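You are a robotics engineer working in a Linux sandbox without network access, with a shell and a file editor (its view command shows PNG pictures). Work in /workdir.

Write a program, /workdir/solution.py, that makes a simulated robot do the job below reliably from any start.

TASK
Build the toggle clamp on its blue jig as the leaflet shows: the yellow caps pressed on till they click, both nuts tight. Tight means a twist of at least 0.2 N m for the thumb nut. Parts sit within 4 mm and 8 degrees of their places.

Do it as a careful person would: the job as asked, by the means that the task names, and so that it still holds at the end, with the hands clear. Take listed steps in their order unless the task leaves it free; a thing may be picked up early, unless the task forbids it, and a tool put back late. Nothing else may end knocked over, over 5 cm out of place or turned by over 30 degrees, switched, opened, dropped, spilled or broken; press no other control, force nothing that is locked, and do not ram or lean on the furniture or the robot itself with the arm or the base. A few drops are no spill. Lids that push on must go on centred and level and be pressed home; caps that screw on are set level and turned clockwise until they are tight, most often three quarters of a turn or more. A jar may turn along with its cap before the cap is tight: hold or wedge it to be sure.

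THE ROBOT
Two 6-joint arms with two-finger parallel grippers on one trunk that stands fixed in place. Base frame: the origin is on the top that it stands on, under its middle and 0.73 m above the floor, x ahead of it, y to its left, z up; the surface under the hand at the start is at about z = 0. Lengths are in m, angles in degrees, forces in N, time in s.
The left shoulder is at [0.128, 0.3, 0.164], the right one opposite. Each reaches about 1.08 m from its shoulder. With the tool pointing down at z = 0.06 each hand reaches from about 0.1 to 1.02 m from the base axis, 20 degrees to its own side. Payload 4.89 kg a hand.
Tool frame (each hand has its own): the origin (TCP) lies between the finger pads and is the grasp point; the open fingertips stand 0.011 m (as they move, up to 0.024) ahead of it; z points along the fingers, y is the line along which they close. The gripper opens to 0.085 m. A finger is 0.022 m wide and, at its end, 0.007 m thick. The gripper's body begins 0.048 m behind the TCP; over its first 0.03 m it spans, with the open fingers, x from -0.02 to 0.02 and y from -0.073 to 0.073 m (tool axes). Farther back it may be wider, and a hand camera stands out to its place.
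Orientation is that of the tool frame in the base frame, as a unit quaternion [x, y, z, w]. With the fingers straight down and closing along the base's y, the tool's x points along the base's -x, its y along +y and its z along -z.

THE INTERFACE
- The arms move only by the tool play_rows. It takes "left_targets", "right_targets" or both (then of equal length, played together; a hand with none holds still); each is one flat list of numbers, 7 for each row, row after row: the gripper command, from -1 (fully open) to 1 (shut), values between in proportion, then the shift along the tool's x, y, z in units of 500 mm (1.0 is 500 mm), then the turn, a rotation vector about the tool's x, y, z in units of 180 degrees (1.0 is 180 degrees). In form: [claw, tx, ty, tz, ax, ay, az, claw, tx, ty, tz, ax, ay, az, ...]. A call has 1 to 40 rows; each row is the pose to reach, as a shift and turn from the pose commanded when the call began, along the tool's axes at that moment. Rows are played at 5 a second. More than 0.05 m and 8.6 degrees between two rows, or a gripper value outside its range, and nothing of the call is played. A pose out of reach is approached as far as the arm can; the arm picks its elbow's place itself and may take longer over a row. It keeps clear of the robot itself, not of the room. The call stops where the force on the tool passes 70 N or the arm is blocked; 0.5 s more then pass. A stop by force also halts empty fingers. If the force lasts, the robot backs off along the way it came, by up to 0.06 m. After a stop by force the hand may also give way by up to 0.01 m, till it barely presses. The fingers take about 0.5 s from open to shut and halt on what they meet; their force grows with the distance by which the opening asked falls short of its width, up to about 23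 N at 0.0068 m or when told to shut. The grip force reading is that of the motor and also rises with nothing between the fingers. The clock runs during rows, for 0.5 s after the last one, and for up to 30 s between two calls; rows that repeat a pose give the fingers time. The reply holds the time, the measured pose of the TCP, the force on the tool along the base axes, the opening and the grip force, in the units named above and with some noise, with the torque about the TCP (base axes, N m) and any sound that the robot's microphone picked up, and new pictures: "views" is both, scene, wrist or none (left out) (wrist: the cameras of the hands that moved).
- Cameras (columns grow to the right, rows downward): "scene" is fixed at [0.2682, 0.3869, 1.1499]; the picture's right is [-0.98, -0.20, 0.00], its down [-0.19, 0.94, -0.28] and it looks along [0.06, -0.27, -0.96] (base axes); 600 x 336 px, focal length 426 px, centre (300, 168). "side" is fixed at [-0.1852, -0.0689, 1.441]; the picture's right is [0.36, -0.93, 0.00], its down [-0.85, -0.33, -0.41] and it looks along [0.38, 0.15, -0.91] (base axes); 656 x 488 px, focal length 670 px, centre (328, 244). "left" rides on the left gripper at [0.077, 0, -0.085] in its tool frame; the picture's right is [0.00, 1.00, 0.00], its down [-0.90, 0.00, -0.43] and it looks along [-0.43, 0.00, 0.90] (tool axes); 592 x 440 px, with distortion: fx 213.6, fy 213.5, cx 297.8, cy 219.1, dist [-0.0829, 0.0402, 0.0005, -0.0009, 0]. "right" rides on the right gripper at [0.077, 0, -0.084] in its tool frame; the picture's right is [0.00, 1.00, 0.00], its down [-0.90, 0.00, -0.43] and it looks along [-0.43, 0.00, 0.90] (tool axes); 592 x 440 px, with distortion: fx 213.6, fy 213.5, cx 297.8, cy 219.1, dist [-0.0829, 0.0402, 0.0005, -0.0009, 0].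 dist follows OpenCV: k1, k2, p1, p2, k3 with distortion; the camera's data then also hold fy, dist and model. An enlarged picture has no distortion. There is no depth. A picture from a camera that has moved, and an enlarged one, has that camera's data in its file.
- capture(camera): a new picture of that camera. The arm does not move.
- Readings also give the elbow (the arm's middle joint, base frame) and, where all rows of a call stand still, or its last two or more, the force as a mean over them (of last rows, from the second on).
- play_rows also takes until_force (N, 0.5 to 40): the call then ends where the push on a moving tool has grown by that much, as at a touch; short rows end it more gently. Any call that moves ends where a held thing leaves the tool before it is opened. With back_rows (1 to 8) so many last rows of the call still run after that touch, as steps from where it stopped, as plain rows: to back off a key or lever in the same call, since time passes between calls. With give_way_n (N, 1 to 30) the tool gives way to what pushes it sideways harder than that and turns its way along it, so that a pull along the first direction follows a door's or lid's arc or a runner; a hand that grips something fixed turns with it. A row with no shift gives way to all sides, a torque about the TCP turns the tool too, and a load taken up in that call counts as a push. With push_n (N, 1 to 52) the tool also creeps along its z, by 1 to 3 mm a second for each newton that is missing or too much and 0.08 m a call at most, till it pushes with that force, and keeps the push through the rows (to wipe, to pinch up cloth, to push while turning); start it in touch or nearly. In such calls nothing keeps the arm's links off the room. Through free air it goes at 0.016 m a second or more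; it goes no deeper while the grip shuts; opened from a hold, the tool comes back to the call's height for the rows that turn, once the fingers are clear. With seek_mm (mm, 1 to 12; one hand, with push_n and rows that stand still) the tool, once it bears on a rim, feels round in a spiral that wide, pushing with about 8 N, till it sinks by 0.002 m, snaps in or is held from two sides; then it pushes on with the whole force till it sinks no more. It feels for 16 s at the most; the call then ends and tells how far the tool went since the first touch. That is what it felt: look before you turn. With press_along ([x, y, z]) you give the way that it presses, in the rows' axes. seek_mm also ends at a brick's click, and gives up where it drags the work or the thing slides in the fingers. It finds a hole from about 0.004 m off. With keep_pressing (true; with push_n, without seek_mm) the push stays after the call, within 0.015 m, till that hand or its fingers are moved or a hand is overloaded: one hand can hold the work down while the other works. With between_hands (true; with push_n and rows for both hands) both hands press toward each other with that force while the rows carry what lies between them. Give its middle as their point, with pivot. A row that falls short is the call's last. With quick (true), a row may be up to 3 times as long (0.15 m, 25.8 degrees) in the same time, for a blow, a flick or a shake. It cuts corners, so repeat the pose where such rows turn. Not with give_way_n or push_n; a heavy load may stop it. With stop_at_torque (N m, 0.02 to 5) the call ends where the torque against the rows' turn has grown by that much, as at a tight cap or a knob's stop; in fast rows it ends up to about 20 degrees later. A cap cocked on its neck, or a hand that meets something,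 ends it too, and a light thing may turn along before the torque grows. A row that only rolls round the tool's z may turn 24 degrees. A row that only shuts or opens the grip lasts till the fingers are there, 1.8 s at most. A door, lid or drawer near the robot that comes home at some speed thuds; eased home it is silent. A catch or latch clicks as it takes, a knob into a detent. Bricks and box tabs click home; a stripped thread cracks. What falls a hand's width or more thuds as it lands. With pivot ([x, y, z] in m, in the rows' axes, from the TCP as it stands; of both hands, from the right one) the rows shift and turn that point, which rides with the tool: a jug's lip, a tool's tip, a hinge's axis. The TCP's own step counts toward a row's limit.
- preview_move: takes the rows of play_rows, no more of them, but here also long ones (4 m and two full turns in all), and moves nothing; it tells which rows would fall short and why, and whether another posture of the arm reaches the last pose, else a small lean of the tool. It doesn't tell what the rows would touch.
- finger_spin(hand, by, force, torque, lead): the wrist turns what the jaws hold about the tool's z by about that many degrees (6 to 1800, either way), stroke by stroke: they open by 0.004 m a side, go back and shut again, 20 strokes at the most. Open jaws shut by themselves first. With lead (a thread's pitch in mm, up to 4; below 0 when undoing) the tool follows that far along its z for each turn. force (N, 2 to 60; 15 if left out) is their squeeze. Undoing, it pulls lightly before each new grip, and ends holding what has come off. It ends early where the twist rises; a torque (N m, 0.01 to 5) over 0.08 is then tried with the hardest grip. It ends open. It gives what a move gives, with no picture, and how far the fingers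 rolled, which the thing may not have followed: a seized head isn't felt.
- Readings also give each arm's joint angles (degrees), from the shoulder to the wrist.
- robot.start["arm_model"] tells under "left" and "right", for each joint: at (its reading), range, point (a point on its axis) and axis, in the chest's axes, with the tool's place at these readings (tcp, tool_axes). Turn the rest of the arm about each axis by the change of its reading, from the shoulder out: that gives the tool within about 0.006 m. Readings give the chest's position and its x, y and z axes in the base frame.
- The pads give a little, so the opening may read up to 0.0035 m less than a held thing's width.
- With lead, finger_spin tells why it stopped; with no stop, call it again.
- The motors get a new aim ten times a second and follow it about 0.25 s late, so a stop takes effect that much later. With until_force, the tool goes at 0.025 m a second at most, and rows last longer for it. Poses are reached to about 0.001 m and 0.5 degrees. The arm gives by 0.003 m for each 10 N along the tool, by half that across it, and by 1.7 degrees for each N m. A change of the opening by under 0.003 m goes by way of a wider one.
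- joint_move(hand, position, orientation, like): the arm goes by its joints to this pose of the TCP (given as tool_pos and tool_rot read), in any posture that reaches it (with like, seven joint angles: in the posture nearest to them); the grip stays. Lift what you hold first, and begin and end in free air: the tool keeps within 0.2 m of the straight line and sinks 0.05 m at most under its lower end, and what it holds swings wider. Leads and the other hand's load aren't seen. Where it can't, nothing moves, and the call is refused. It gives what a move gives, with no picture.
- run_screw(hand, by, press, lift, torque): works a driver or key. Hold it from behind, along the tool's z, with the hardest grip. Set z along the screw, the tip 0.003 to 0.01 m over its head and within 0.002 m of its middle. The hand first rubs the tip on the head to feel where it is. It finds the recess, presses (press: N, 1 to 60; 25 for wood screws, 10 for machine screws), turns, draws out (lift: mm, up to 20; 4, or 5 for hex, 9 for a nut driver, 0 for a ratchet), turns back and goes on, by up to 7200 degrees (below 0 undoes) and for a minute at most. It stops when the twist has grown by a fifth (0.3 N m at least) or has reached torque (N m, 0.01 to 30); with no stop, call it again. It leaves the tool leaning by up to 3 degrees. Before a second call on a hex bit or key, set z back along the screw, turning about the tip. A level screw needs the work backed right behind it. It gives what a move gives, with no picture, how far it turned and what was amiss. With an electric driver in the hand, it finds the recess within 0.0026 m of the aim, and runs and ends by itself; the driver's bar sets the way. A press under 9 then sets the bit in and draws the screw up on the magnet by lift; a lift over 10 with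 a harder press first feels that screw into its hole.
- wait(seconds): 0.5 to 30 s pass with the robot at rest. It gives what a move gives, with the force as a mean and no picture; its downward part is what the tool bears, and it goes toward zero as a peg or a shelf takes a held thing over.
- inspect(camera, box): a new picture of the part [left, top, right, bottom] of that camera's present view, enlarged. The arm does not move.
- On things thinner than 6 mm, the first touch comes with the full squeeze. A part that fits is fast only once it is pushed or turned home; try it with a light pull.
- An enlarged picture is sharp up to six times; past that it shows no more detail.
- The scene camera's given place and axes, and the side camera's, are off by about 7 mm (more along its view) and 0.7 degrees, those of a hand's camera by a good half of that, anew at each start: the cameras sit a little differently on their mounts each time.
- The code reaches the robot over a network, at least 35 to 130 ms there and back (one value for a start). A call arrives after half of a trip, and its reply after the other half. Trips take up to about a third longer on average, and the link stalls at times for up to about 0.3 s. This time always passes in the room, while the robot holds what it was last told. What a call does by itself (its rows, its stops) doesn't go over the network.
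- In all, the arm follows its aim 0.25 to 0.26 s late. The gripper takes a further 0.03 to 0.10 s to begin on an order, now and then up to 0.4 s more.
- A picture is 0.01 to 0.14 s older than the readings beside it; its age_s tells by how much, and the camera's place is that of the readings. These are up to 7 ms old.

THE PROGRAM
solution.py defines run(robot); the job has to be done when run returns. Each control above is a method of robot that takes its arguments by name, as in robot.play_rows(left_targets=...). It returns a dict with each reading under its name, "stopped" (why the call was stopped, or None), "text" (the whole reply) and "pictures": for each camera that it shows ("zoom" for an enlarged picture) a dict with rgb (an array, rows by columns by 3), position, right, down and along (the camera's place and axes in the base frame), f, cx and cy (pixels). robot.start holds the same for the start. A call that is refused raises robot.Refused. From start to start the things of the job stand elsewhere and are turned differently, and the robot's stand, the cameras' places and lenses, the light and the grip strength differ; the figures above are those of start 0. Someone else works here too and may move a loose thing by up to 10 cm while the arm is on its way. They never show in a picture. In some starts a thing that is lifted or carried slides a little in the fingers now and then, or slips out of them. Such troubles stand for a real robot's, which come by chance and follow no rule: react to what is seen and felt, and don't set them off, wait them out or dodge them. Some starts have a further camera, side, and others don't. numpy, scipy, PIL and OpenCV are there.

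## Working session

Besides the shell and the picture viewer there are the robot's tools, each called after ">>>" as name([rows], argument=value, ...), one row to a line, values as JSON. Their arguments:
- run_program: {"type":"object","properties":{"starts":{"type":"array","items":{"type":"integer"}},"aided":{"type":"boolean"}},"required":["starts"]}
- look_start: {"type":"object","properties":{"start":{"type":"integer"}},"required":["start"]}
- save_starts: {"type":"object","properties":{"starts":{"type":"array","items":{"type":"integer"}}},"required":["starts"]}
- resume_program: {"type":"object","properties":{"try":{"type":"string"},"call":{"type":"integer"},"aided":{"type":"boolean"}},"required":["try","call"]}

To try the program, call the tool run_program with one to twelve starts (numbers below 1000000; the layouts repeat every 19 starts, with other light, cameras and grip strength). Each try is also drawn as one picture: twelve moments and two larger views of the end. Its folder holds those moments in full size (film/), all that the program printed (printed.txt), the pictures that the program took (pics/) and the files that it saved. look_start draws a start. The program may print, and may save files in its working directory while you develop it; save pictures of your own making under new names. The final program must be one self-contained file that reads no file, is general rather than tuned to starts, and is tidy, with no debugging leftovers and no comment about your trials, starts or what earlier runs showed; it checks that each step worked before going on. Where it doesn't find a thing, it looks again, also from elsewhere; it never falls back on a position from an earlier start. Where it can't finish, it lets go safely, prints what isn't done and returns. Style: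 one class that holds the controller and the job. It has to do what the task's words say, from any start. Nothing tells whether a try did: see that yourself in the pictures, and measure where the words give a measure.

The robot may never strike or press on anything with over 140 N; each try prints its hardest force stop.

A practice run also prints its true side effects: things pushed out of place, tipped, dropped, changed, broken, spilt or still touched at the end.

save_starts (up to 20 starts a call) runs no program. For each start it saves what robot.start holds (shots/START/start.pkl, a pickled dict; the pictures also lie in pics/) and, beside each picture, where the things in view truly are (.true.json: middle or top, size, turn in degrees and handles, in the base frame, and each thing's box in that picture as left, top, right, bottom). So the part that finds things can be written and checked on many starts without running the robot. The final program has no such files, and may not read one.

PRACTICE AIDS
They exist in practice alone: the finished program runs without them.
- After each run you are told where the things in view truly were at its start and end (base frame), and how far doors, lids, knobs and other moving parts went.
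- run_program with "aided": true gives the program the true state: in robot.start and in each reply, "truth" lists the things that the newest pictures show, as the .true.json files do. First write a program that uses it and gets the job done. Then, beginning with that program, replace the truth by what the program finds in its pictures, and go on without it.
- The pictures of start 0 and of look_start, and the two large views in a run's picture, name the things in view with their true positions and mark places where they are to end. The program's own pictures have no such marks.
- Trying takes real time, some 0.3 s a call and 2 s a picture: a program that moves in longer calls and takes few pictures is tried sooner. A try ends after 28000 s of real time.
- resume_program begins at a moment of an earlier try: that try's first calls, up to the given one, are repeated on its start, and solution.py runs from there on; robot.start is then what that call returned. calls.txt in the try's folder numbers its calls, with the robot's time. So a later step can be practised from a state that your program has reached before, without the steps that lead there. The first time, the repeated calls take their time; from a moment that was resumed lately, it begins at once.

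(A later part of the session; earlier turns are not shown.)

```bash
cd /workdir && sed -n 860,1300p solution.py
```

```text
    slant, axis = angle_between(-tool[:3, 2], Z), unit(np.cross(Z, tool[:3, 2]))
    choices = []
    for tilt in np.linspace(max(0, slant - MOST_LEAN + 1), slant, 12):
        pose = turn(tilt * axis) @ shift(*-part.centre)
        bottom = (part.points @ pose[2, :3]).min()
        fall = max(0, bottom + 1.5 - (hand @ pose[2, :3]).min())
        choices.append((shift(z=fall - bottom - pose[2, 3]) @ pose, (tilt / 15) ** 2 + (slant - tilt) / 15 + fall / 2))
    return min(choices, key=lambda choice: choice[1])


# ---------------------------------------------------------------- the job

SIDES = {"left": 1, "right": -1}
OTHER = {"left": "right", "right": "left"}
OPEN = 85
MARGIN, ROBOT_MARGIN = 6.0, 17.0  # room kept round the arm, and on top of that from the robot itself
HOVER = 55  # how far short of a grip the hand takes its last look
THREAD_PITCH, THREAD_LENGTH = 1.25, 7.5
SPIN_TORQUE, FIRM_TORQUE, TIGHT_TORQUE = 0.4, 0.34, 0.2  # N m: where spinning ends, what is aimed at, what is asked
LENS = shift(77, 0, -85) @ turn(-25.5 * Y) @ turn(90 * Z)  # a hand camera's nominal pose in the tool frame

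# The robot's mast, which stands between its arms.
POLE = spheres(((0, 0, 10), (0, 0, 50), 50, 2), ((-20, 0, 100), (48, 0, 100), 32, 3),
               ((-8, 0, 90), (-170, 0, 740), 28, 22), ((-130, -40, 850), (-130, 40, 850), 65, 2))

# The workplace in the jig's frame: raised flats as middle, half size and height, then the walls and the leaflet.
FLATS = [((30, 60.5), (380, 160), BOARD_TOP), ((30, 37.4), (134.4, 96.9), JIG_TOP)]
SIDE_WALL, BACK_WALL, LEAFLET_END, LEAFLET_FOOT = -595, 437, -40, 237

# The leaflet's steps: the part, its height over the jig, how far above that it meets its pins, and what locates it.
STEPS = [("foot", foot_shape, 0, 9, [("jig", LEFT_STUD), ("jig", RIGHT_STUD)]),
         ("arm", arm_shape, 5, 40, [("foot", LEFT_STUD), ("jig", 0.8 * ARM_END)]),
         ("link", link_shape, 5, 40, [("foot", RIGHT_STUD), ("jig", LINK_PIN)]),
         ("handle", handle_shape, 15, 19, [("arm", ARM_PIN), ("link", LINK_PIN)]),
         ("left cap", cap_shape, 27, 9, [("arm", ARM_PIN)]),
         ("right cap", cap_shape, 27, 9, [("link", LINK_PIN)]),
         ("strap", strap_shape, 17, 28, [("foot", LEFT_STUD), ("foot", RIGHT_STUD)]),
         ("left nut", nut_shape, 33.2, 11.8, [("foot", LEFT_STUD)]),
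         ("right nut", nut_shape, 33.2, 11.8, [("foot", RIGHT_STUD)])]


class ClampBuilder:
    """Finds the kit with the hand cameras and puts the clamp together, part by part."""

    def __init__(self, robot):
        self.robot, self.reading = robot, robot.start
        chest = np.array(robot.start["chest position"])
        self.arm = {hand: arm_figures(robot.start["arm_model"][hand], chest) for hand in SIDES}
        self.aims = {hand: self.tool(hand) for hand in SIDES}
        self.jaws = dict.fromkeys(SIDES, OPEN)
        self.mount = dict.fromkeys(SIDES, np.eye(4))
        self.hand, self.load = "right", None
        self.jig = Record(name="jig", part=jig_shape(), pose=None, fitted=True)
        shapes = {make: make() for _, make, *_ in STEPS}
        self.things = [Record(name=name, part=shapes[make], level=level, rise=rise, anchors=anchors,
                              pose=None, fitted=False, strayed=False) for name, make, level, rise, anchors in STEPS]
        self.named = {thing.name: thing for thing in [self.jig, *self.things]}
        self.parked = {hand: self.arm_at(hand, self.parking(hand)) for hand in SIDES}
        self.mirages = []  # parts and places where a closer look or a grip didn't find them
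        self.barred = []  # hands and grips that proved out of reach
        self.slack = []  # nuts that are on but not tight
        self.snapped = False

    # ------------------------------------------------------------ moving

    @property
    def aim(self):
        """The pose last commanded to the working hand."""
        return self.aims[self.hand]

    @aim.setter
    def aim(self, pose):
        self.aims[self.hand] = pose

    def call(self, control, **arguments):
        reply = getattr(self.robot, control)(**arguments)
        if "left_tool_pos" in reply:
            self.reading = reply
        for sound in re.findall(r"snap|click|pop", str(reply.get("heard"))):
            self.snapped = sound != "pop"
        return reply

    def tool(self, hand=None):
        hand = hand or self.hand
        pose = shift(*1000 * np.array(self.reading[hand + "_tool_pos"]))
        pose[:3, :3] = Rotation.from_quat(self.reading[hand + "_tool_rot"]).as_matrix()
        return pose

    def width(self):
        return 1000 * self.reading[self.hand + "_gripper_width"]

    def rows(self, poses):
        """The poses as the working hand's rows."""
        rows, spin = [], np.zeros(3)
        for pose in poses:
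            step = inverse(self.aim) @ pose
            vector = rotation_vector(step)
            spin = min((vector, vector - 360 * unit(vector)), key=lambda other: length(other - spin))
            rows += [1 - 2 * self.jaws[self.hand] / OPEN, *step[:3, 3] / 500, *spin / 180]
        return {self.hand + "_targets": list(map(float, rows))}

    def reachable(self, poses):
        """Whether the robot finds that it can follow the poses, as far as rows can express their turn."""
        turned = np.cumsum([length(rotation_vector(inverse(a) @ b)) for a, b in zip([self.aim, *poses], poses)])
        poses = poses[:np.searchsorted(turned, 330)]
        return "short" not in self.call("preview_move", **self.rows(poses[::-1 - len(poses) // 40][::-1]))["text"]

    def play(self, poses, **options):
        """Plays the poses as rows. Returns why the arm stopped early, or None."""
        for first in range(0, len(poses), 20):
            batch = poses[first:first + 20]
            reply = self.call("play_rows", **self.rows(batch), **options)
            stopped = reply["stopped"] or ("out of reach" if "short by" in reply["text"] else None)
            if "row's line" in str(stopped):
                line = [pose for a, b in zip([self.aim, *batch], batch) for pose in [a, *straight(a, b, 0.1)]]
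                self.aim = min(line, key=lambda pose: length((pose - self.tool())[:3, 3]))
            else:
                self.aim = self.tool() if stopped else batch[-1]
            if self.load and ("left the tool" in str(stopped) or not self.holding(self.load.width)):
                self.lose_load()
                return "the hand is empty"
            if stopped:
                return stopped
        return None

    def set_jaws(self, opening):
        self.jaws[self.hand] = opening
        self.play([self.aim])

    def parking(self, hand):
        return hand_down(self.arm[hand].base + (320, -135 * SIDES[hand], 440))

    def arm_at(self, hand, tool):
        """An arm as spheres. Where its posture is unknown, its base stands for it."""
        joints = posture(self.arm[hand], tool)
        if joints is None:
            return np.array([[*self.arm[hand].base, 200]])
        return np.vstack(arm_spheres(self.arm[hand], tool, joints))

    def clearance(self, hand, tool, other_arm):
        """The arm's room to spare from itself, the other arm and the furniture; below zero where it can't go."""
        joints = posture(self.arm[hand], tool)
        if joints is None or abs(joints.roll) > 168 or abs(joints.bearing) > 160:
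            return -100.0
        inner, middle, outer = arm_spheres(self.arm[hand], tool, joints)
        moving = np.vstack([inner[6:], middle, outer])
        gaps = [min(gap(outer, inner), gap(outer[7:], middle[:11]), gap(moving, other_arm)) - ROBOT_MARGIN,
                gap(moving, POLE), (moving[:-1, 2] - moving[:-1, 3]).min()]
        if self.load:
            carried = apply(tool @ self.load.held, self.load.thing.part.points[::60])
            gaps.append(gap(np.c_[carried, np.zeros(len(carried))], np.vstack([inner, other_arm, POLE])))
        if self.jig.pose is not None:
            (x, y, _), z, radius = apply(inverse(self.jig.pose), moving[:, :3]).T, moving[:, 2], moving[:, 3]
            leaflet = np.maximum.reduce([0.866 * (LEAFLET_FOOT - y) + 0.5 * z, x - LEAFLET_END, z - 270])
            gaps += [(np.minimum(x - SIDE_WALL, BACK_WALL - y) - radius).min() - 3, (leaflet - radius)[:-1].min()]
        return min(gaps)

    def safe_height(self, tool):
        """The height at which a hand turned like this, and what it holds, pass over everything on the bench."""
        lowest = (gripper_shape(round(self.width())).points @ tool[2, :3]).min()
        if self.load:
            lowest = min(lowest, (apply(self.load.held, self.load.thing.part.points) @ tool[2, :3]).min())
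        tops = [apply(pose, part.points)[:, 2].max() for part, pose in self.bodies()]
        return max([58.0, *tops]) + 12 - lowest

    def routes(self, goal):
        """Lists of poses that lead over the things on the bench to the goal with the arm clear."""
        hand, arm, start = self.hand, self.arm[self.hand], self.aim
        room = functools.partial(self.clearance, hand, other_arm=self.arm_at(OTHER[hand], self.aims[OTHER[hand]]))
        if room(goal) < MARGIN / 2:
            return
        height, least = max(self.safe_height(start), self.safe_height(goal)), min(MARGIN / 2, room(start)) - 2

        def way_out(pose):
            rise = max(0, height - pose[2, 3])
            up = max([shift(z=rise) @ pose, pose @ shift(z=rise / min(pose[2, 2], -0.5))],
                     key=lambda up: min(room(up), 12))
            out = max([up] + [shift(*way) @ up for way in circle((0, 0), 70)[::5]], key=lambda out: min(room(out), 25))
            return [pose] + (straight(pose, up, 30) if rise else []) + (straight(up, out, 35) if out is not up else [])
        leaving, arriving = way_out(start), way_out(goal)[::-1]
        hubs = [hand_down(arm.base + (x, -y * SIDES[hand], z), yaw)
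                for x, y, z in ((330, 230, 0), (380, 120, 160), (300, 380, 60)) for yaw in (0, 90, -90)]
        for stops in [[]] + [[hub] for hub in hubs]:
            stops = [leaving[-1], *stops, arriving[0]]
            poses = leaving[1:] + [pose for a, b in zip(stops, stops[1:]) for pose in sweep(arm, a, b)] + arriving[1:]
            if all(room(pose) > least for pose in poses):
                yield poses

    def travel(self, goal, onward=()):
        """Moves through free air to the goal, if the onward poses are in reach too. Returns whether it got there."""
        for tolerance in (2.5, 5):
            routes = itertools.islice(self.routes(goal), 3)
            poses = next((poses for poses in routes if self.reachable([*poses, *onward])), None)
            if poses is None or self.play(poses + [goal]):
                return False
            error = inverse(goal) @ self.tool()
            if length(error[:3, 3]) < tolerance and length(rotation_vector(error)) < tolerance / 2.5:
                # The arm lands with some scatter, so one reading corrects the commanded pose only in part.
                self.aim = goal @ shift(*0.3 * error[:3, 3]) @ turn(0.3 * rotation_vector(error))
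                return True
            self.aim = self.tool()
        return False

    def glide(self, goal, step=10.0, **options):
        """A short straight move. Returns why the arm stopped early, or None."""
        return self.play(straight(self.aim, goal, step), **options)

    def park(self):
        goal = self.parking(self.hand)
        return length((self.aim - goal)[:3, 3]) < 20 or self.travel(goal)

    def use(self, hand):
        """Makes this the working hand, with the other one parked."""
        self.hand = OTHER[hand]
        if not self.park():
            raise RuntimeError(f"the {self.hand} arm could not be parked")
        self.hand = hand

    # ------------------------------------------------------------ the bench

    def ground(self, points, grow=0.0):
        """The height of the table, the board or the jig under the points."""
        local = apply(inverse(self.jig.pose), points)[:, :2]
        heights = [top * (np.abs(local - middle) < np.add(half, grow)).all(1) for middle, half, top in FLATS]
        return np.max(heights, axis=0)

    def bodies(self, but=None):
        """The shape and pose of each thing that is known to lie on the bench."""
        return [(thing.part, thing.pose) for thing in self.named.values()
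                if thing.pose is not None and thing is not but]

    def clamp(self):
        """The shape and pose of the jig and of each part that is fitted."""
        return [(thing.part, thing.pose) for thing in self.named.values() if thing.fitted]

    def surroundings(self, point, but):
        """Points on the ground and on the other things round a point."""
        fine, coarse = np.mgrid[-40:41:2.5, -40:41:2.5], np.mgrid[-150:151:9, -150:151:9]
        grid = np.hstack([fine.reshape(2, -1), coarse.reshape(2, -1)]).T
        grid = np.c_[grid + point[:2], np.zeros(len(grid))]
        grid[:, 2] = self.ground(grid, 2.5)
        things = np.vstack([apply(pose, part.points) for part, pose in self.bodies(but)])
        things = things[(things[:, 2] > self.ground(things) + 1) & (np.abs(things - point) < 150).all(1)]
        return Record(ground=grid, things=things)

    def overlaps(self, thing, pose):
        """Whether the part would take up the room of another one, whose pose is only rough while it is loose."""
        points, middle = apply(pose, thinned(thing.part.points, 200)), apply(pose, thing.part.centre)
        for other in self.things:
            if other is not thing and other.pose is not None \
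                    and length(apply(other.pose, other.part.centre) - middle) < other.part.radius + thing.part.radius:
                gaps = cdist(points, apply(other.pose, other.part.points)).min(1)
                if (gaps < 2.5).mean() > 0.5 or not other.fitted and (gaps < 5).mean() > 0.35:
                    return True
        return False

    def seat(self, thing):
        """Where the part belongs, by the parts that locate it."""
        hosts = [(self.named[host], flat(point)) for host, point in thing.anchors]
        found = np.array([apply(host.pose if host.fitted else self.seat(host), point) for host, point in hosts])
        drawn = np.array([point for _, point in hosts]) * (len(hosts) > 1)
        yaw = heading(found[-1] - found[0]) - heading(drawn[-1] - drawn[0])
        return shift(*found.mean(0)[:2], JIG_TOP + thing.level) @ turn(yaw * Z) @ shift(*-drawn.mean(0))

    # ------------------------------------------------------------ looking

    def look(self, point, radius):
        """An enlarged picture of the room round a point."""
        lens, tool = self.robot.start["pictures"][self.hand], self.tool()
        local, size = apply(inverse(tool @ LENS), point), np.array(lens["rgb"].shape[1::-1])
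        half = size / size[1] * np.clip(lens["f"] * radius / local[2], size[1] / 12, size[1] / 2)
        middle = np.clip(local[:2] / local[2] * lens["f"] + (lens["cx"], lens["cy"]), half, size - half)
        box = np.r_[middle - half, middle + half].round().tolist()
        picture = self.call("inspect", camera=self.hand, box=box)["pictures"]["zoom"]
        axes = Rotation.from_matrix(np.c_[picture["right"], picture["down"], picture["along"]])
        tool[:3, :3] = axes.as_matrix() @ LENS[:3, :3].T
        return Record(rgb=picture["rgb"], f=picture["f"], centre=np.array([picture["cx"], picture["cy"]]) - 0.5,
                      nominal=tool @ LENS, camera=tool @ LENS @ self.mount[self.hand], tool=tool,
                      gripper=gripper_shape(round(self.width())), known=[], cache={})

    def look_from(self, point, radius, distance, yaw, pitch=0):
        """Looks at a point from this side, or from the nearest that the hand can take. Returns the view, or None."""
        back = shift(0.18 * distance - LENS[0, 3], 0, -distance - LENS[2, 3])
        for aside, lean in itertools.product((0, 30, -30, 180, 60, -60, 90, -90, 135, -135), (0, -15, 15)):
            if self.travel(hand_down(point, yaw + aside, pitch + lean) @ back):
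                return self.look(point, radius)
        return None

    def find_jig(self):
        """The jig's pose, looked for from one place after another over the bench."""
        jig, scope = self.jig.part, scope_round((0, 0, BOARD_TOP), np.inf, 4)
        for hand, x, y in (("right", 330, 0), ("left", 330, 200), ("right", 330, -250), ("right", 450, 0)):
            self.use(hand)
            view = self.look_from((x, y, 0), 400, 420, 0)
            poses = [refine(jig, pose, [view], (8, 6, 4, 3, 2, 2), (20, 20, 3, 0.5, 0.5, 10))
                     for pose in itertools.islice(match_outline(view, jig, 0 * Z, scope) if view else [], 4)]
            for pose in sorted(poses, key=lambda pose: -likeness(jig, pose, view))[:1]:
                if likeness(jig, pose, view) > 0.4:
                    return shift(*pose[:2, 3], JIG_TOP) @ turn(heading(pose[:3, 0]) * Z)
        raise RuntimeError("the jig was not found")

    def survey(self, nudge=(0, 0)):
        """Views of the working hand's side of the bench."""
        side, ahead = SIDES[self.hand], heading(self.jig.pose[:3, 1])
        points = [apply(self.jig.pose, (30 - side * out + nudge[0], 35 + nudge[1], -20)) for out in (30, 190, 350)]
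        views = [self.look_from(point, 215, 370, ahead + 90 * side) for point in points]
        return [view for view in views if view]

    def calibrate(self, far_views):
        """Learns how the working hand's camera sits on its mount, from views of the jig."""
        jig, ahead = self.jig, heading(self.jig.pose[:3, 1])
        views = [self.look_from(apply(jig.pose, (x, y, 0)), 90, 195, ahead + yaw * SIDES[self.hand], pitch)
                 for x, y, yaw, pitch in ((30, 50, 140, -10), (-10, 30, 60, 12), (30, 20, 0, -25), (70, 50, -70, 12))]
        views = [view for view in views if view]
        if len(views) >= 3:
            jig.pose, self.mount[self.hand] = calibrate_camera(jig.part, jig.pose, views + far_views)
        if len(views) < 3 or min(edge_support(jig.part, jig.pose, view) for view in views) < 0.4:
            raise RuntimeError(f"the {self.hand} camera's views of the jig don't agree")

    def discount_fitted(self, views):
        """Keeps the edges of the labels, the jig and the fitted parts from being taken for a loose part's."""
        for view in views:
            if not view.known:
                view.known, view.cache = [(labels_shape(), self.jig.pose), *self.clamp()], {}

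    def sightings(self, part, view, tilts, scope):
        """Rough poses at which the view seems to show the part, each set down. The leaflet's pictures don't count."""
        def possible(pose):
            points = apply(pose, thinned(part.points, 60))
            x, y, _ = apply(inverse(self.jig.pose), points).T
            return (((x < LEAFLET_END - 30) & (y > LEAFLET_FOOT)).mean() < 0.15
                    and in_sight(view, points, ()).mean() > 0.6 and colour_support(part, pose, view) > 0.4)
        poses = [pose for tilt in tilts for pose in itertools.islice(
            filter(possible, match_outline(view, part, tilt, scope)), 1 if len(tilts) > 20 else 2 if any(tilt) else 4)]
        sightings = []
        for pose in poses:
            low = toward_camera(view, part, pose, self.misfit(part, pose))
            high = self.lowered(view, part, toward_camera(view, part, low, 40))
            sightings += [low, high] if high[2, 3] > low[2, 3] + 6 else [low]
        return sightings

    def lowered(self, view, part, pose):
        """The pose moved down the line of sight till the part meets the ground or the clamp."""
        for _ in range(5):
            step = self.misfit(part, pose)
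            pose = toward_camera(view, part, pose, step)
            if step > -1.5:
                break
        return pose

    def air_under(self, points):
        """How far each point is above the ground or from the clamp and the jig's posts."""
        gaps = points[:, 2] - self.ground(points, 3)
        if gaps.max() > 0 and self.ground(points, 30).max() == JIG_TOP:
            rests = np.vstack([apply(pose, part.points) for part, pose in self.clamp()])
            gaps = np.minimum(gaps, cKDTree(rests[rests[:, 2] > JIG_TOP + 1]).query(points)[0] - 1.5)
        return gaps

    def misfit(self, part, pose):
        """How far a part would have to rise, or to sink (below zero), to come to rest."""
        points = apply(pose, thinned(part.points, 800))
        return max(0.0, (self.ground(points, -3) - points[:, 2]).max()) - max(0.0, self.air_under(points).min())

    def doubt(self, part, pose, tolerance):
        """1 for a part that could rest like this, more for one that is sunk, afloat or out of balance."""
        points = apply(pose, thinned(part.points, 800))
        gaps = self.air_under(points)
        feet = cv2.convexHull(points[gaps < max(0, gaps.min()) + 6, :2].astype(np.float32))
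        overhang = -cv2.pointPolygonTest(feet, tuple(points.mean(0)[:2]), True)
        return 1 + (self.misfit(part, pose) / tolerance) ** 2 + min(1.0, max(0, overhang - 4) / 15) ** 2

    def credit(self, thing, pose, views):
        """How well the views bear out this pose of a loose part, and whether the part could lie like that."""
        if self.overlaps(thing, pose):
            return 0.0
        borne = np.mean([likeness(thing.part, pose, view, self.clamp()) for view in views])
        return borne / self.doubt(thing.part, pose, 12 if len(views) == 1 else 5)

    def candidates(self, part, view, views, stage):
        """Poses of a part that a view suggests, each with its likeness in all views that show it.

        The stages try the part upright, then fallen over, then at any tilt on the jig, then at any tilt anywhere.
        """
        def fitted(pose, view):
            fits = [refine(part, pose, [view], reaches, (10, 10, 3, 10, 10, 10)) for reaches in rough_reaches(part)]
            return max(fits, key=lambda fit: edge_support(part, fit, view))
        if (part.name, stage) not in view.cache:
            view.cache[part.name, stage] = found = []
            tilts = [part.leans, part.falls, all_tilts(part), all_tilts(part)][stage]
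            middle, reach = (apply(self.jig.pose, (30, 37, 6)), 175) if stage == 2 else (5 * Z, np.inf)
            for pose in self.sightings(part, view, tilts, scope_round(middle, reach, 2.5)):
                pose = fitted(pose, view)
                if likeness(part, pose, view) > 0.25:
                    pose = fitted(toward_camera(view, part, pose, self.misfit(part, pose)), view)
                    scores = [likeness(part, pose, view, self.clamp())]
                    scores += [likeness(part, fitted(pose, other), other, self.clamp()) for other in views
                               if other is not view and visible_edges(other, part, pose)[1] > 0.8] or [0.7 * scores[0]]
                    found.append((pose, np.mean(scores) / self.doubt(part, pose, 12)))
        return view.cache[part.name, stage]

    def search(self, thing, views):
        """The likeliest pose of a loose part in wide views, or None."""
        part, best, best_rank = thing.part, None, 0
        self.discount_fitted(views)
        for stage, enough in enumerate((0.62, 0.45, 0.38, 0)):
            for view in views:
                for pose, score in self.candidates(part, view, views, stage) if best_rank < 0.65 else ():
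                    middle = apply(pose, part.centre)
                    refuted = sum(seen is part and length(middle - at) < 25 for seen, at in self.mirages)
                    rank = score * (0.85 if stage else 1) * 0.7 ** refuted
                    if score > 0.27 and rank > best_rank and not self.overlaps(thing, pose):
                        best, best_rank = pose, rank
            if best_rank > enough:
                break
        return best

    def take_stock(self, views):
        """Finds all loose parts anew, the most distinct ones first."""
        loose = [thing for thing in self.things if not thing.fitted]
        for thing in loose:
            thing.pose = None
        order = ("handle", "foot", "arm", "link", "nut", "cap", "strap")
        for thing in sorted(loose, key=lambda thing: order.index(thing.part.name)):
            thing.pose = self.search(thing, views)

    def ranked_fits(self, thing, poses, views):
        """Fits a loose part to close views from each of the poses. Returns pairs of pose and credit, the best first."""
        self.discount_fitted(views)
        fits = [refine(thing.part, pose, views, (*reaches, 0.7, 0.5), (10, 10, 5, 15, 15, 15), self.clamp())
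                for pose in poses for reaches in rough_reaches(thing.part)]
        return sorted(((pose, self.credit(thing, pose, views)) for pose in fits), key=lambda fit: -fit[1])

    def best_fit(self, thing, poses, views):
        """The best fit from these poses and from their look-alikes, and its credit."""
        part, pose = thing.part, self.ranked_fits(thing, poses, views)[0][0]
        turns = [0 * Z, 180 * Z, 180 * pose[:3, 0], 12 * X, -12 * X, 12 * Y, -12 * Y]
        return self.ranked_fits(thing, [turn(vector, apply(pose, part.centre)) @ pose for vector in turns], views)[0]

    def guesses(self, thing, view):
        """The poses that a close view suggests for a part that may lie in any way round its last known place."""
        part, (x, y, z) = thing.part, apply(thing.pose, thing.part.centre)
```

```bash
cd /workdir && sed -n 1300,1732p solution.py
```

```text
        part, (x, y, z) = thing.part, apply(thing.pose, thing.part.centre)
        level = max(self.ground(np.array([[x, y, z]]))[0], z - 15)
        scope = scope_round((x, y, level), part.radius + 45, 1.5)
        poses = self.sightings(part, view, part.leans + part.falls + all_tilts(part), scope)
        if part.period == 0:
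            # From above, a round part on its side looks much the same whichever way it points.
            drum = part.probes["yellow"][:, :3].mean(0)
            poses += [turn(yaw * Z, apply(pose, drum)) @ pose
                      for pose in poses if abs(pose[2, 2]) < 0.1 for yaw in range(30, 360, 30)]
        return [toward_camera(view, part, pose, self.misfit(part, pose) + rise)
                for pose, _ in self.ranked_fits(thing, poses, [view])[:6] for rise in (0, 8)]

    def examine(self, thing):
        """Looks closely at where a loose part was last seen, twice if in doubt. Returns the views if it is there."""
        part, middle = thing.part, apply(thing.pose, thing.part.centre)
        plan = self.plan(thing)
        reaches = {hand: length((middle - self.arm[hand].base)[:2]) for hand in SIDES}
        nearest = min(SIDES, key=lambda hand: abs(reaches[hand] - 450) - 150 * (hand == self.hand))
        self.use(plan.hand if plan else nearest)
        yaw = facing(plan.pick) if plan else 0
        aside = np.copysign(100, wrap(facing(self.aim) - yaw))
        views, poses, score = [], [], 0
        for side in (yaw + aside, yaw - aside / 4):
            view = self.look_from(apply(thing.pose, part.centre), part.radius + 35, 170 + part.radius, side, -12)
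            if view is None:
                break
            views.append(view)
            pose, score = self.best_fit(thing, [thing.pose], views)
            if score < 0.68:
                poses += self.guesses(thing, view)
                pose, score = self.best_fit(thing, [pose, *poses], views)
            if score > 0.3:
                thing.pose = toward_camera(view, part, pose, self.misfit(part, pose) * (len(views) == 1))
            if not 0.3 < score < 0.68:
                break
        if score > 0.42:
            return views
        self.mirages.append((part, middle))
        return None

    def locate(self, thing):
        """Finds a loose part: where it was, then round there, then all over the bench. Returns close views of it."""
        for attempt in range(thing.strayed, 5):
            if attempt == 1 and thing.pose is not None:
                view = self.look_from(apply(thing.pose, thing.part.centre), 190, 330, facing(self.aim))
                thing.pose = self.search(thing, [view] if view else [])
            elif attempt:
                views = []
                for hand in (self.hand, OTHER[self.hand]):
                    self.use(hand)
                    views += self.survey([(0, 0), (0, 0), (70, -70), (-70, 50)][attempt - 1])
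                self.take_stock(views)
            close_views = thing.pose is not None and self.examine(thing)
            if close_views:
                thing.strayed = False
                return close_views
        raise RuntimeError(f"the {thing.name} was not found")

    # ------------------------------------------------------------ planning

    def hand_cost(self, hand, tool, width, around):
        """How awkward it is to have the hand there with its jaws round this width; infinite where it can't be."""
        lean = np.degrees(np.arccos(np.clip(-tool[2, 2], -1, 1)))
        if lean > MOST_LEAN or any(by == hand and length((pose - tool)[:3, 3]) < 12
                                   and length(rotation_vector(inverse(pose) @ tool)) < 20 for by, pose in self.barred):
            return np.inf
        floor, things = (hand_gap(apply(inverse(tool), points), width, width + 7)
                         for points in (around.ground, around.things))
        if min(floor, things) < 0.8:
            return np.inf
        room = np.inf
        for back in (0, HOVER, 90):
            room = min(room, self.clearance(hand, tool @ shift(z=-back), self.parked[OTHER[hand]]))
            if room < MARGIN:
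                return np.inf
        return lean / 10 + max(0, 30 - room) ** 2 / 50 + max(0, 5 - things)

    def wrist_cost(self, hand, tool):
        """A small cost for rolling the wrist from where it is now."""
        now, then = (posture(self.arm[hand], pose) for pose in (self.aims[hand], tool))
        return abs(then.roll - now.roll) / 200 if now and then else 0.0

    def best_tool(self, hand, tools, width, around):
        """The handiest of these tool poses, and its cost."""
        costs = [self.hand_cost(hand, tool, width, around) for tool in tools]
        costs = [cost + self.wrist_cost(hand, tool) if cost < np.inf else cost for cost, tool in zip(costs, tools)]
        return tools[np.argmin(costs)], min(costs)

    def handiest(self, hand, part, pose, way, around):
        """The best tool pose for holding a part at this pose in this way, and its cost."""
        if part.period == 0:
            # Grips on a round part are set level, and square to the edges that it may lie against.
            level = np.cross(Z, pose[:3, 2]) if abs(pose[2, 2]) < 0.97 else self.jig.pose[:3, 0]
            pose = pose @ turn(heading(level @ pose[:3, :3]) * Z)
        return self.best_tool(hand, [variant @ inverse(way.held) for variant in alike(part, pose)], way.width, around)

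    def plan(self, thing):
        """The best way to pick a part up: so that the same hand can fit it, else so that it can be laid down better."""
        part, seat = thing.part, self.seat(thing)
        here, there = (self.surroundings(apply(pose, part.centre), thing) for pose in (thing.pose, seat))
        best, least = None, np.inf
        for way in holds(part):
            if way.cost >= least or part.period and (thing.pose[2, :3] @ way.held[2, :3]) > 0:
                continue
            for hand in SIDES:
                pick, cost = self.handiest(hand, part, thing.pose, way, here)
                cost += way.cost + 2 * (hand != self.hand)
                if cost >= least:
                    continue
                place, onward = self.handiest(hand, part, seat, way, there) if way.fits else set_upright(part, way)
                if cost + onward < least and hand_gap(apply(way.held, part.points), way.width + 2, way.width + 7) > 0:
                    least = cost + onward
                    best = Record(hand=hand, pick=pick, place=place, width=way.width, fits=way.fits, cost=least)
        return best

    def free_spots(self, part):
        """Points on the board, the roomiest and nearest first."""
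        spots = apply(self.jig.pose, [(30 + side * out, y, BOARD_TOP - JIG_TOP)
                                      for side in (1, -1) for out in range(190, 320, 30) for y in range(-30, 160, 30)])
        taken = np.vstack([apply(pose, body.points[::10]) for body, pose in self.bodies()])
        room = cdist(spots[:, :2], taken[:, :2]).min(1) - part.radius
        way = np.linalg.norm((spots - self.aim[:3, 3])[:, :2], axis=1)
        return spots[np.argsort(way / 25 - np.minimum(room, 45))][:20]

    # ------------------------------------------------------------ handling

    def holding(self, width):
        return abs(self.width() - width + 1) < 4

    def lose_load(self):
        """Notes that the part has left the fingers, and where to look for it first."""
        load, self.load, self.jaws[self.hand] = self.load, None, OPEN
        part, pose = load.thing.part, self.tool() @ load.held
        for place in (load.origin, self.seat(load.thing)):
            if length((apply(pose, part.centre) - apply(place, part.centre))[:2]) < 40:
                load.thing.pose = place
                return
        points = apply(pose, part.points)
        load.thing.pose, load.thing.strayed = shift(z=(self.ground(points) - points[:, 2]).max()) @ pose, True

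    def pick(self, thing):
        """Finds a loose part and grips it. Returns whether it is in the hand and can be fitted as it is held."""
        part, views, steady = thing.part, self.locate(thing), False
        for _ in range(12):
            plan = self.plan(thing)
            if plan is None:
                return False
            self.use(plan.hand)
            above = plan.pick @ shift(z=-HOVER)
            step = inverse(self.aim) @ above
            poised = steady and length(step[:3, 3]) < 15 and length(rotation_vector(step)) < 20
            if poised and self.reachable([above, plan.pick]):
                if self.grasp(thing, plan):
                    return plan.fits
                break
            if not self.travel(above, [plan.pick]):
                self.barred.append((plan.hand, plan.pick))
                continue
            views = [*views[-2:], self.look(apply(thing.pose, part.centre), part.radius + 12)]
            pose, score = self.best_fit(thing, [thing.pose], views)
            if min(score, self.credit(thing, pose, views[-1:])) < 0.38:
                break
            thing.pose, steady = pose, True
        self.mirages.append((part, apply(thing.pose, part.centre)))
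        thing.strayed = True
        return False

    def grasp(self, thing, plan):
        """Feels its way down round the part and shuts the jaws. Returns whether they hold the expected width."""
        above, near = plan.pick @ shift(z=-HOVER), plan.pick @ shift(z=-18)
        around = self.surroundings(plan.pick[:3, 3], thing)
        points = apply(inverse(plan.pick), np.vstack([around.ground, around.things]))
        spare = next((spare for spare in (18, 14, 10) if hand_gap(points, plan.width, plan.width + spare) > 0.8), 7)
        self.jaws[self.hand] = min(OPEN, plan.width + spare)
        self.glide(above)
        self.play(straight(above, near, 10) + straight(near, plan.pick, 2), until_force=4)
        if length((self.aim - plan.pick)[:3, 3]) < 2.5:
            self.set_jaws(0)
            if self.holding(plan.width):
                held = inverse(self.tool()) @ thing.pose
                held[1, 3] = (inverse(plan.pick) @ thing.pose)[1, 3]
                self.load = Record(thing=thing, width=plan.width, held=held, origin=thing.pose, place=plan.place)
                thing.pose = None
                return True
        self.release(plan.width + spare)
        return False

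    def release(self, opening):
        """Opens the jaws a little and draws the hand away."""
        self.load = None
        self.set_jaws(min(OPEN, opening))
        self.glide(shift(z=45) @ self.aim)
        self.jaws[self.hand] = OPEN
        self.glide(shift(z=15) @ self.aim)

    def put_down(self):
        """Lays the held part on a free spot of the board, as upright as the hold allows."""
        load, thing = self.load, self.load.thing
        self.travel(placed_at(self.aim, (*self.aim[:2, 3], self.safe_height(self.aim))))
        if self.load:
            self.check_load()
        lying = set_upright(thing.part, load)[0]
        for spot in self.free_spots(thing.part):
            tools = [shift(*spot) @ turn(yaw * Z) @ lying @ inverse(load.held) for yaw in range(0, 360, 30)]
            tool, cost = self.best_tool(self.hand, tools, load.width, self.surroundings(spot, thing))
            if self.load and cost < np.inf and self.travel(shift(z=20) @ tool):
                self.glide(tool, 1.5, until_force=3)
                yaw = heading((tool @ load.held)[:3, 0])
                thing.pose = shift(*spot) @ turn(yaw * Z) @ shift(*-thing.part.centre[:2])
                self.release(load.width + 12)
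            if self.load is None:
                return
        raise RuntimeError(f"there is no place to put the {thing.name} down")

    def make_room(self, thing):
        """Checks the loose parts next to one that can't be gripped, and lays those that are really there elsewhere."""
        points = apply(thing.pose, thing.part.points[::10])
        for other in self.things:
            if other is not thing and not other.fitted and other.pose is not None \
                    and cdist(points[:, :2], apply(other.pose, other.part.points[::10])[:, :2]).min() < 30:
                if self.examine(other):
                    self.pick(other)
                else:
                    other.pose = None
                if self.load:
                    self.put_down()

    def check_load(self):
        """Measures how the part lies in the hand. Returns whether it was seen there."""
        load, part, others = self.load, self.load.thing.part, self.bodies()
        view = self.look(apply(self.tool() @ load.held, part.centre), part.radius + 8)

        def fitted(slip):
            pose = view.tool @ slip @ load.held
            for reaches in ((3, 2, 1.5), (1, 0.7, 0.5)):
                pose = refine(part, pose, [view], reaches, (1, 1, 1, 2, 2, 2), others)
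            return pose, likeness(part, pose, view, others)
        pose, score = fitted(np.eye(4))
        if score < 0.6:
            slips = [shift(x, 0, z) @ turn(pitch * Y, (0, 0, 18))
                     for x, z, pitch in itertools.product((0, -5, 5), (0, 5), (0, -10, 10, -22, 22))]
            slid, slid_score = max(map(fitted, slips), key=lambda fit: fit[1])
            if slid_score > score + 0.08:
                pose, score = slid, slid_score
        if score > 0.3:
            load.held = inverse(view.tool) @ pose
        return score > 0.3

    # ------------------------------------------------------------ fitting

    def fit(self, thing):
        """Carries the held part to its seat and makes it fast there. Returns whether that was done."""
        part, seat, load = thing.part, self.seat(thing), self.load
        around, up, goal = self.surroundings(apply(seat, part.centre), thing), shift(z=thing.rise + 7), load.place
        for _ in range(2):
            if not (self.travel(up @ goal) and self.check_load()):
                return False
            goal = min((variant @ inverse(load.held) for variant in alike(part, seat)),
                       key=lambda tool: length(rotation_vector(inverse(goal) @ tool)))
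            if not self.fits_as_held(goal, around) or self.glide(up @ goal):
                return False
            self.snapped = False
            if self.insert(thing, goal) and (part.name != "cap" or self.press_home()):
                return self.screw_on(thing) if part.name == "nut" else self.let_go(thing)
            if not self.load or self.glide(shift(z=(up @ goal - self.aim)[2, 3]) @ self.aim, 5):
                return False
        return False

    def fits_as_held(self, goal, around):
        """Whether the hand has room at the goal, however the part has shifted. A nut must lie on the tool's axis."""
        load = self.load
        if load.thing.part.name == "nut" and (length(apply(load.held, load.thing.part.centre)[:2]) > 1.6
                                              or angle_between(load.held[:3, 2], -Z) > 5):
            return False
        points = apply(inverse(goal), np.vstack([around.ground, around.things]))
        return angle_between(goal[:3, 2], -Z) < 45 and hand_gap(points, load.width, load.width + 4) > -1

    def insert(self, thing, goal):
        """Lowers the held part over its pins, feeling for them if it meets a rim. Returns whether it got down."""
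        allowed = {"nut": THREAD_LENGTH + 1, "cap": 3.5}.get(thing.part.name, 1.8)
        entry = thing.rise - 6
        heights = np.r_[np.arange(thing.rise + 3, entry, -1), np.arange(entry, 3, -2.5), np.arange(3, -2.1, -1)]
        for feeling in (False, True):
            if feeling:
                self.play([self.aim] * 3, push_n=10, seek_mm=3, press_along=(-self.aim[2, :3]).tolist())
                self.aim = self.tool()
                goal = placed_at(goal, (*self.tool()[:2, 3], goal[2, 3]))
            below = heights[heights < self.aim[2, 3] - goal[2, 3]]
            if self.load:
                self.play([shift(z=z) @ goal for z in np.unique(below)[::-1]], until_force=8)
            if not self.load or self.tool()[2, 3] - goal[2, 3] < allowed:
                break
        return bool(self.load) and self.tool()[2, 3] - goal[2, 3] < allowed

    def press_home(self):
        """Presses the held cap down, a little harder each time, till it clicks."""
        for force in (12, 16, 21):
            if self.load and not self.snapped:
                self.glide(shift(z=-2 - force / 2.5) @ self.aim, 0.7, until_force=force)
        return self.snapped

    def spin(self, degrees):
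        """Turns the nut between the fingers, clockwise from above. Returns whether that ended early."""
        lead = np.copysign(THREAD_PITCH, degrees)
        reply = self.call("finger_spin", hand=self.hand, by=degrees, lead=lead, torque=SPIN_TORQUE)
        self.aim, self.jaws[self.hand] = self.tool(), self.width()
        return bool(reply["stopped"])

    def wring(self):
        """Turns the nut on in steps with the hardest grip, and lets go. Returns the most twist that it bore at rest.

        What the fingers can pass on rises and falls as they slide over the knurl, so the steps span more than a notch.
        """
        opening, start, most = self.jaws[self.hand], self.aim, 0.0
        self.set_jaws(0)
        for angle in range(3, 46, 3):
            stopped = self.play([start @ turn(angle * Z)])
            most = max(most, self.reading[self.hand + "_ft_torque"][2])
            if stopped or most > FIRM_TORQUE:
                break
        self.set_jaws(opening)
        self.glide(start)
        return most

    def screw_on(self, thing):
        """Runs the nut down its stud till it is tight on the strap. A nut that won't go down is taken off again.

        Fingers that slip short of a firm twist still move the nut a little with each stroke, so they get more rounds.
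        """
        part, seat, load, height = thing.part, self.seat(thing), self.load, THREAD_LENGTH
        self.load, twists = None, []
        for degrees in [360] + [900] * 8:
            stiff = self.spin(degrees)
            expected = max(0, height - THREAD_PITCH * self.reading["fingers rolled"] / 360)
            view = self.look(apply(seat, part.centre), 30)
            fits = [refine(part, shift(z=z) @ seat, [view], (2, 1.5, 1, 0.7, 0.5), (0.4, 0.4, 5, 0.5, 0.5, 1))
                    for z in (expected, (expected + height) / 2, height)]
            thing.pose = max(fits, key=lambda pose: likeness(part, pose, view))
            height = thing.pose[2, 3] - seat[2, 3]
            if likeness(part, thing.pose, view) < 0.4 or height > expected + 3 or stiff and height > 2:
                return self.take_off(load)
            grip = (*thing.pose[:2, 3], thing.pose[2, 3] + 6.5 + tip_reach(load.width))
            self.glide(hand_down(grip, facing(self.aim)))
            if height < 2 and (stiff or expected == 0):
                twists.append(self.wring())
                if twists[-1] > (FIRM_TORQUE if len(twists) < 3 else TIGHT_TORQUE):
                    break
        else:
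            if height > 2:
                return self.take_off(load)
            self.slack.append(thing.name)
        self.release(load.width + 10)
        thing.fitted = True
        return True

    def take_off(self, load):
        """Unscrews a nut that went on badly, and holds it again."""
        for _ in range(5):
            self.spin(-900)
            if self.holding(load.width):
                self.load, self.jaws[self.hand], load.thing.pose = load, 0, None
                return False
        self.release(load.width + 10)
        raise RuntimeError(f"the {load.thing.name} could be neither tightened nor taken off")

    def let_go(self, thing):
        """Leaves the part in its seat. Returns whether it is seen to sit there, at once or from another side."""
        part, seat = thing.part, self.seat(thing)
        self.release(self.width() + 8)
        middle, others = apply(seat, part.centre), self.bodies(thing)
        views = [self.look(middle, part.radius + 8)]
        for aside in (90, -180, None):
            thing.pose = refine(part, seat, views, (3, 2, 1.5, 1, 0.7, 0.5), (3, 3, 3, 3, 3, 3), others)
            seated = (length(apply(thing.pose, part.centre) - middle) < 2.5
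                      and apart(part, thing.pose, seat) < 2.5 + part.radius / 30)
            if seated and np.mean([likeness(part, thing.pose, view, others) for view in views]) > 0.4:
                thing.pose = refine(part, seat, views, (1.5, 1, 0.7, 0.5), (1, 1, 0.01, 0.01, 0.01, 1), others)
                thing.fitted = True
                break
            if aside:
                view = self.look_from(middle, part.radius + 15, 150 + part.radius, facing(self.aim) + aside, -12)
                views += [view] if view else []
        return thing.fitted

    # ------------------------------------------------------------ the whole job

    def prepare(self):
        """Finds the jig, calibrates both hand cameras on it and finds the loose parts."""
        self.jig.pose, views = self.find_jig(), []
        for hand in (self.hand, OTHER[self.hand]):
            self.use(hand)
            far_views = self.survey()
            self.calibrate(far_views)
            views += far_views
        self.take_stock(views)

    def build(self, thing):
        """Fits one part, with a new grip whenever it slips, moves or won't go in as it is held."""
        for _ in range(12):
            if self.pick(thing) and self.fit(thing):
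                return
            if self.load:
                self.put_down()
            elif not thing.strayed and self.plan(thing) is None:
                self.make_room(thing)
        raise RuntimeError(f"the {thing.name} could not be fitted")

    def clear_hands(self):
        if self.load:
            self.put_down()
        self.use(OTHER[self.hand])

    def run(self):
        try:
            self.prepare()
            for thing in self.things:
                self.build(thing)
        except (RuntimeError, self.robot.Refused) as trouble:
            print(f"Stopped: {trouble}.")
        try:
            self.clear_hands()
        except (RuntimeError, self.robot.Refused) as trouble:
            print(f"The hands are not clear: {trouble}.")
        missing = [f"fitting the {thing.name}" for thing in self.things if not thing.fitted]
        missing += [f"tightening the {name}" for name in self.slack]
        if missing:
            print(f"Not done: {', '.join(missing)}.")
        else:
            print("The clamp is built: both caps clicked, both nuts are tight.")


def run(robot):
    ClampBuilder(robot).run()
```

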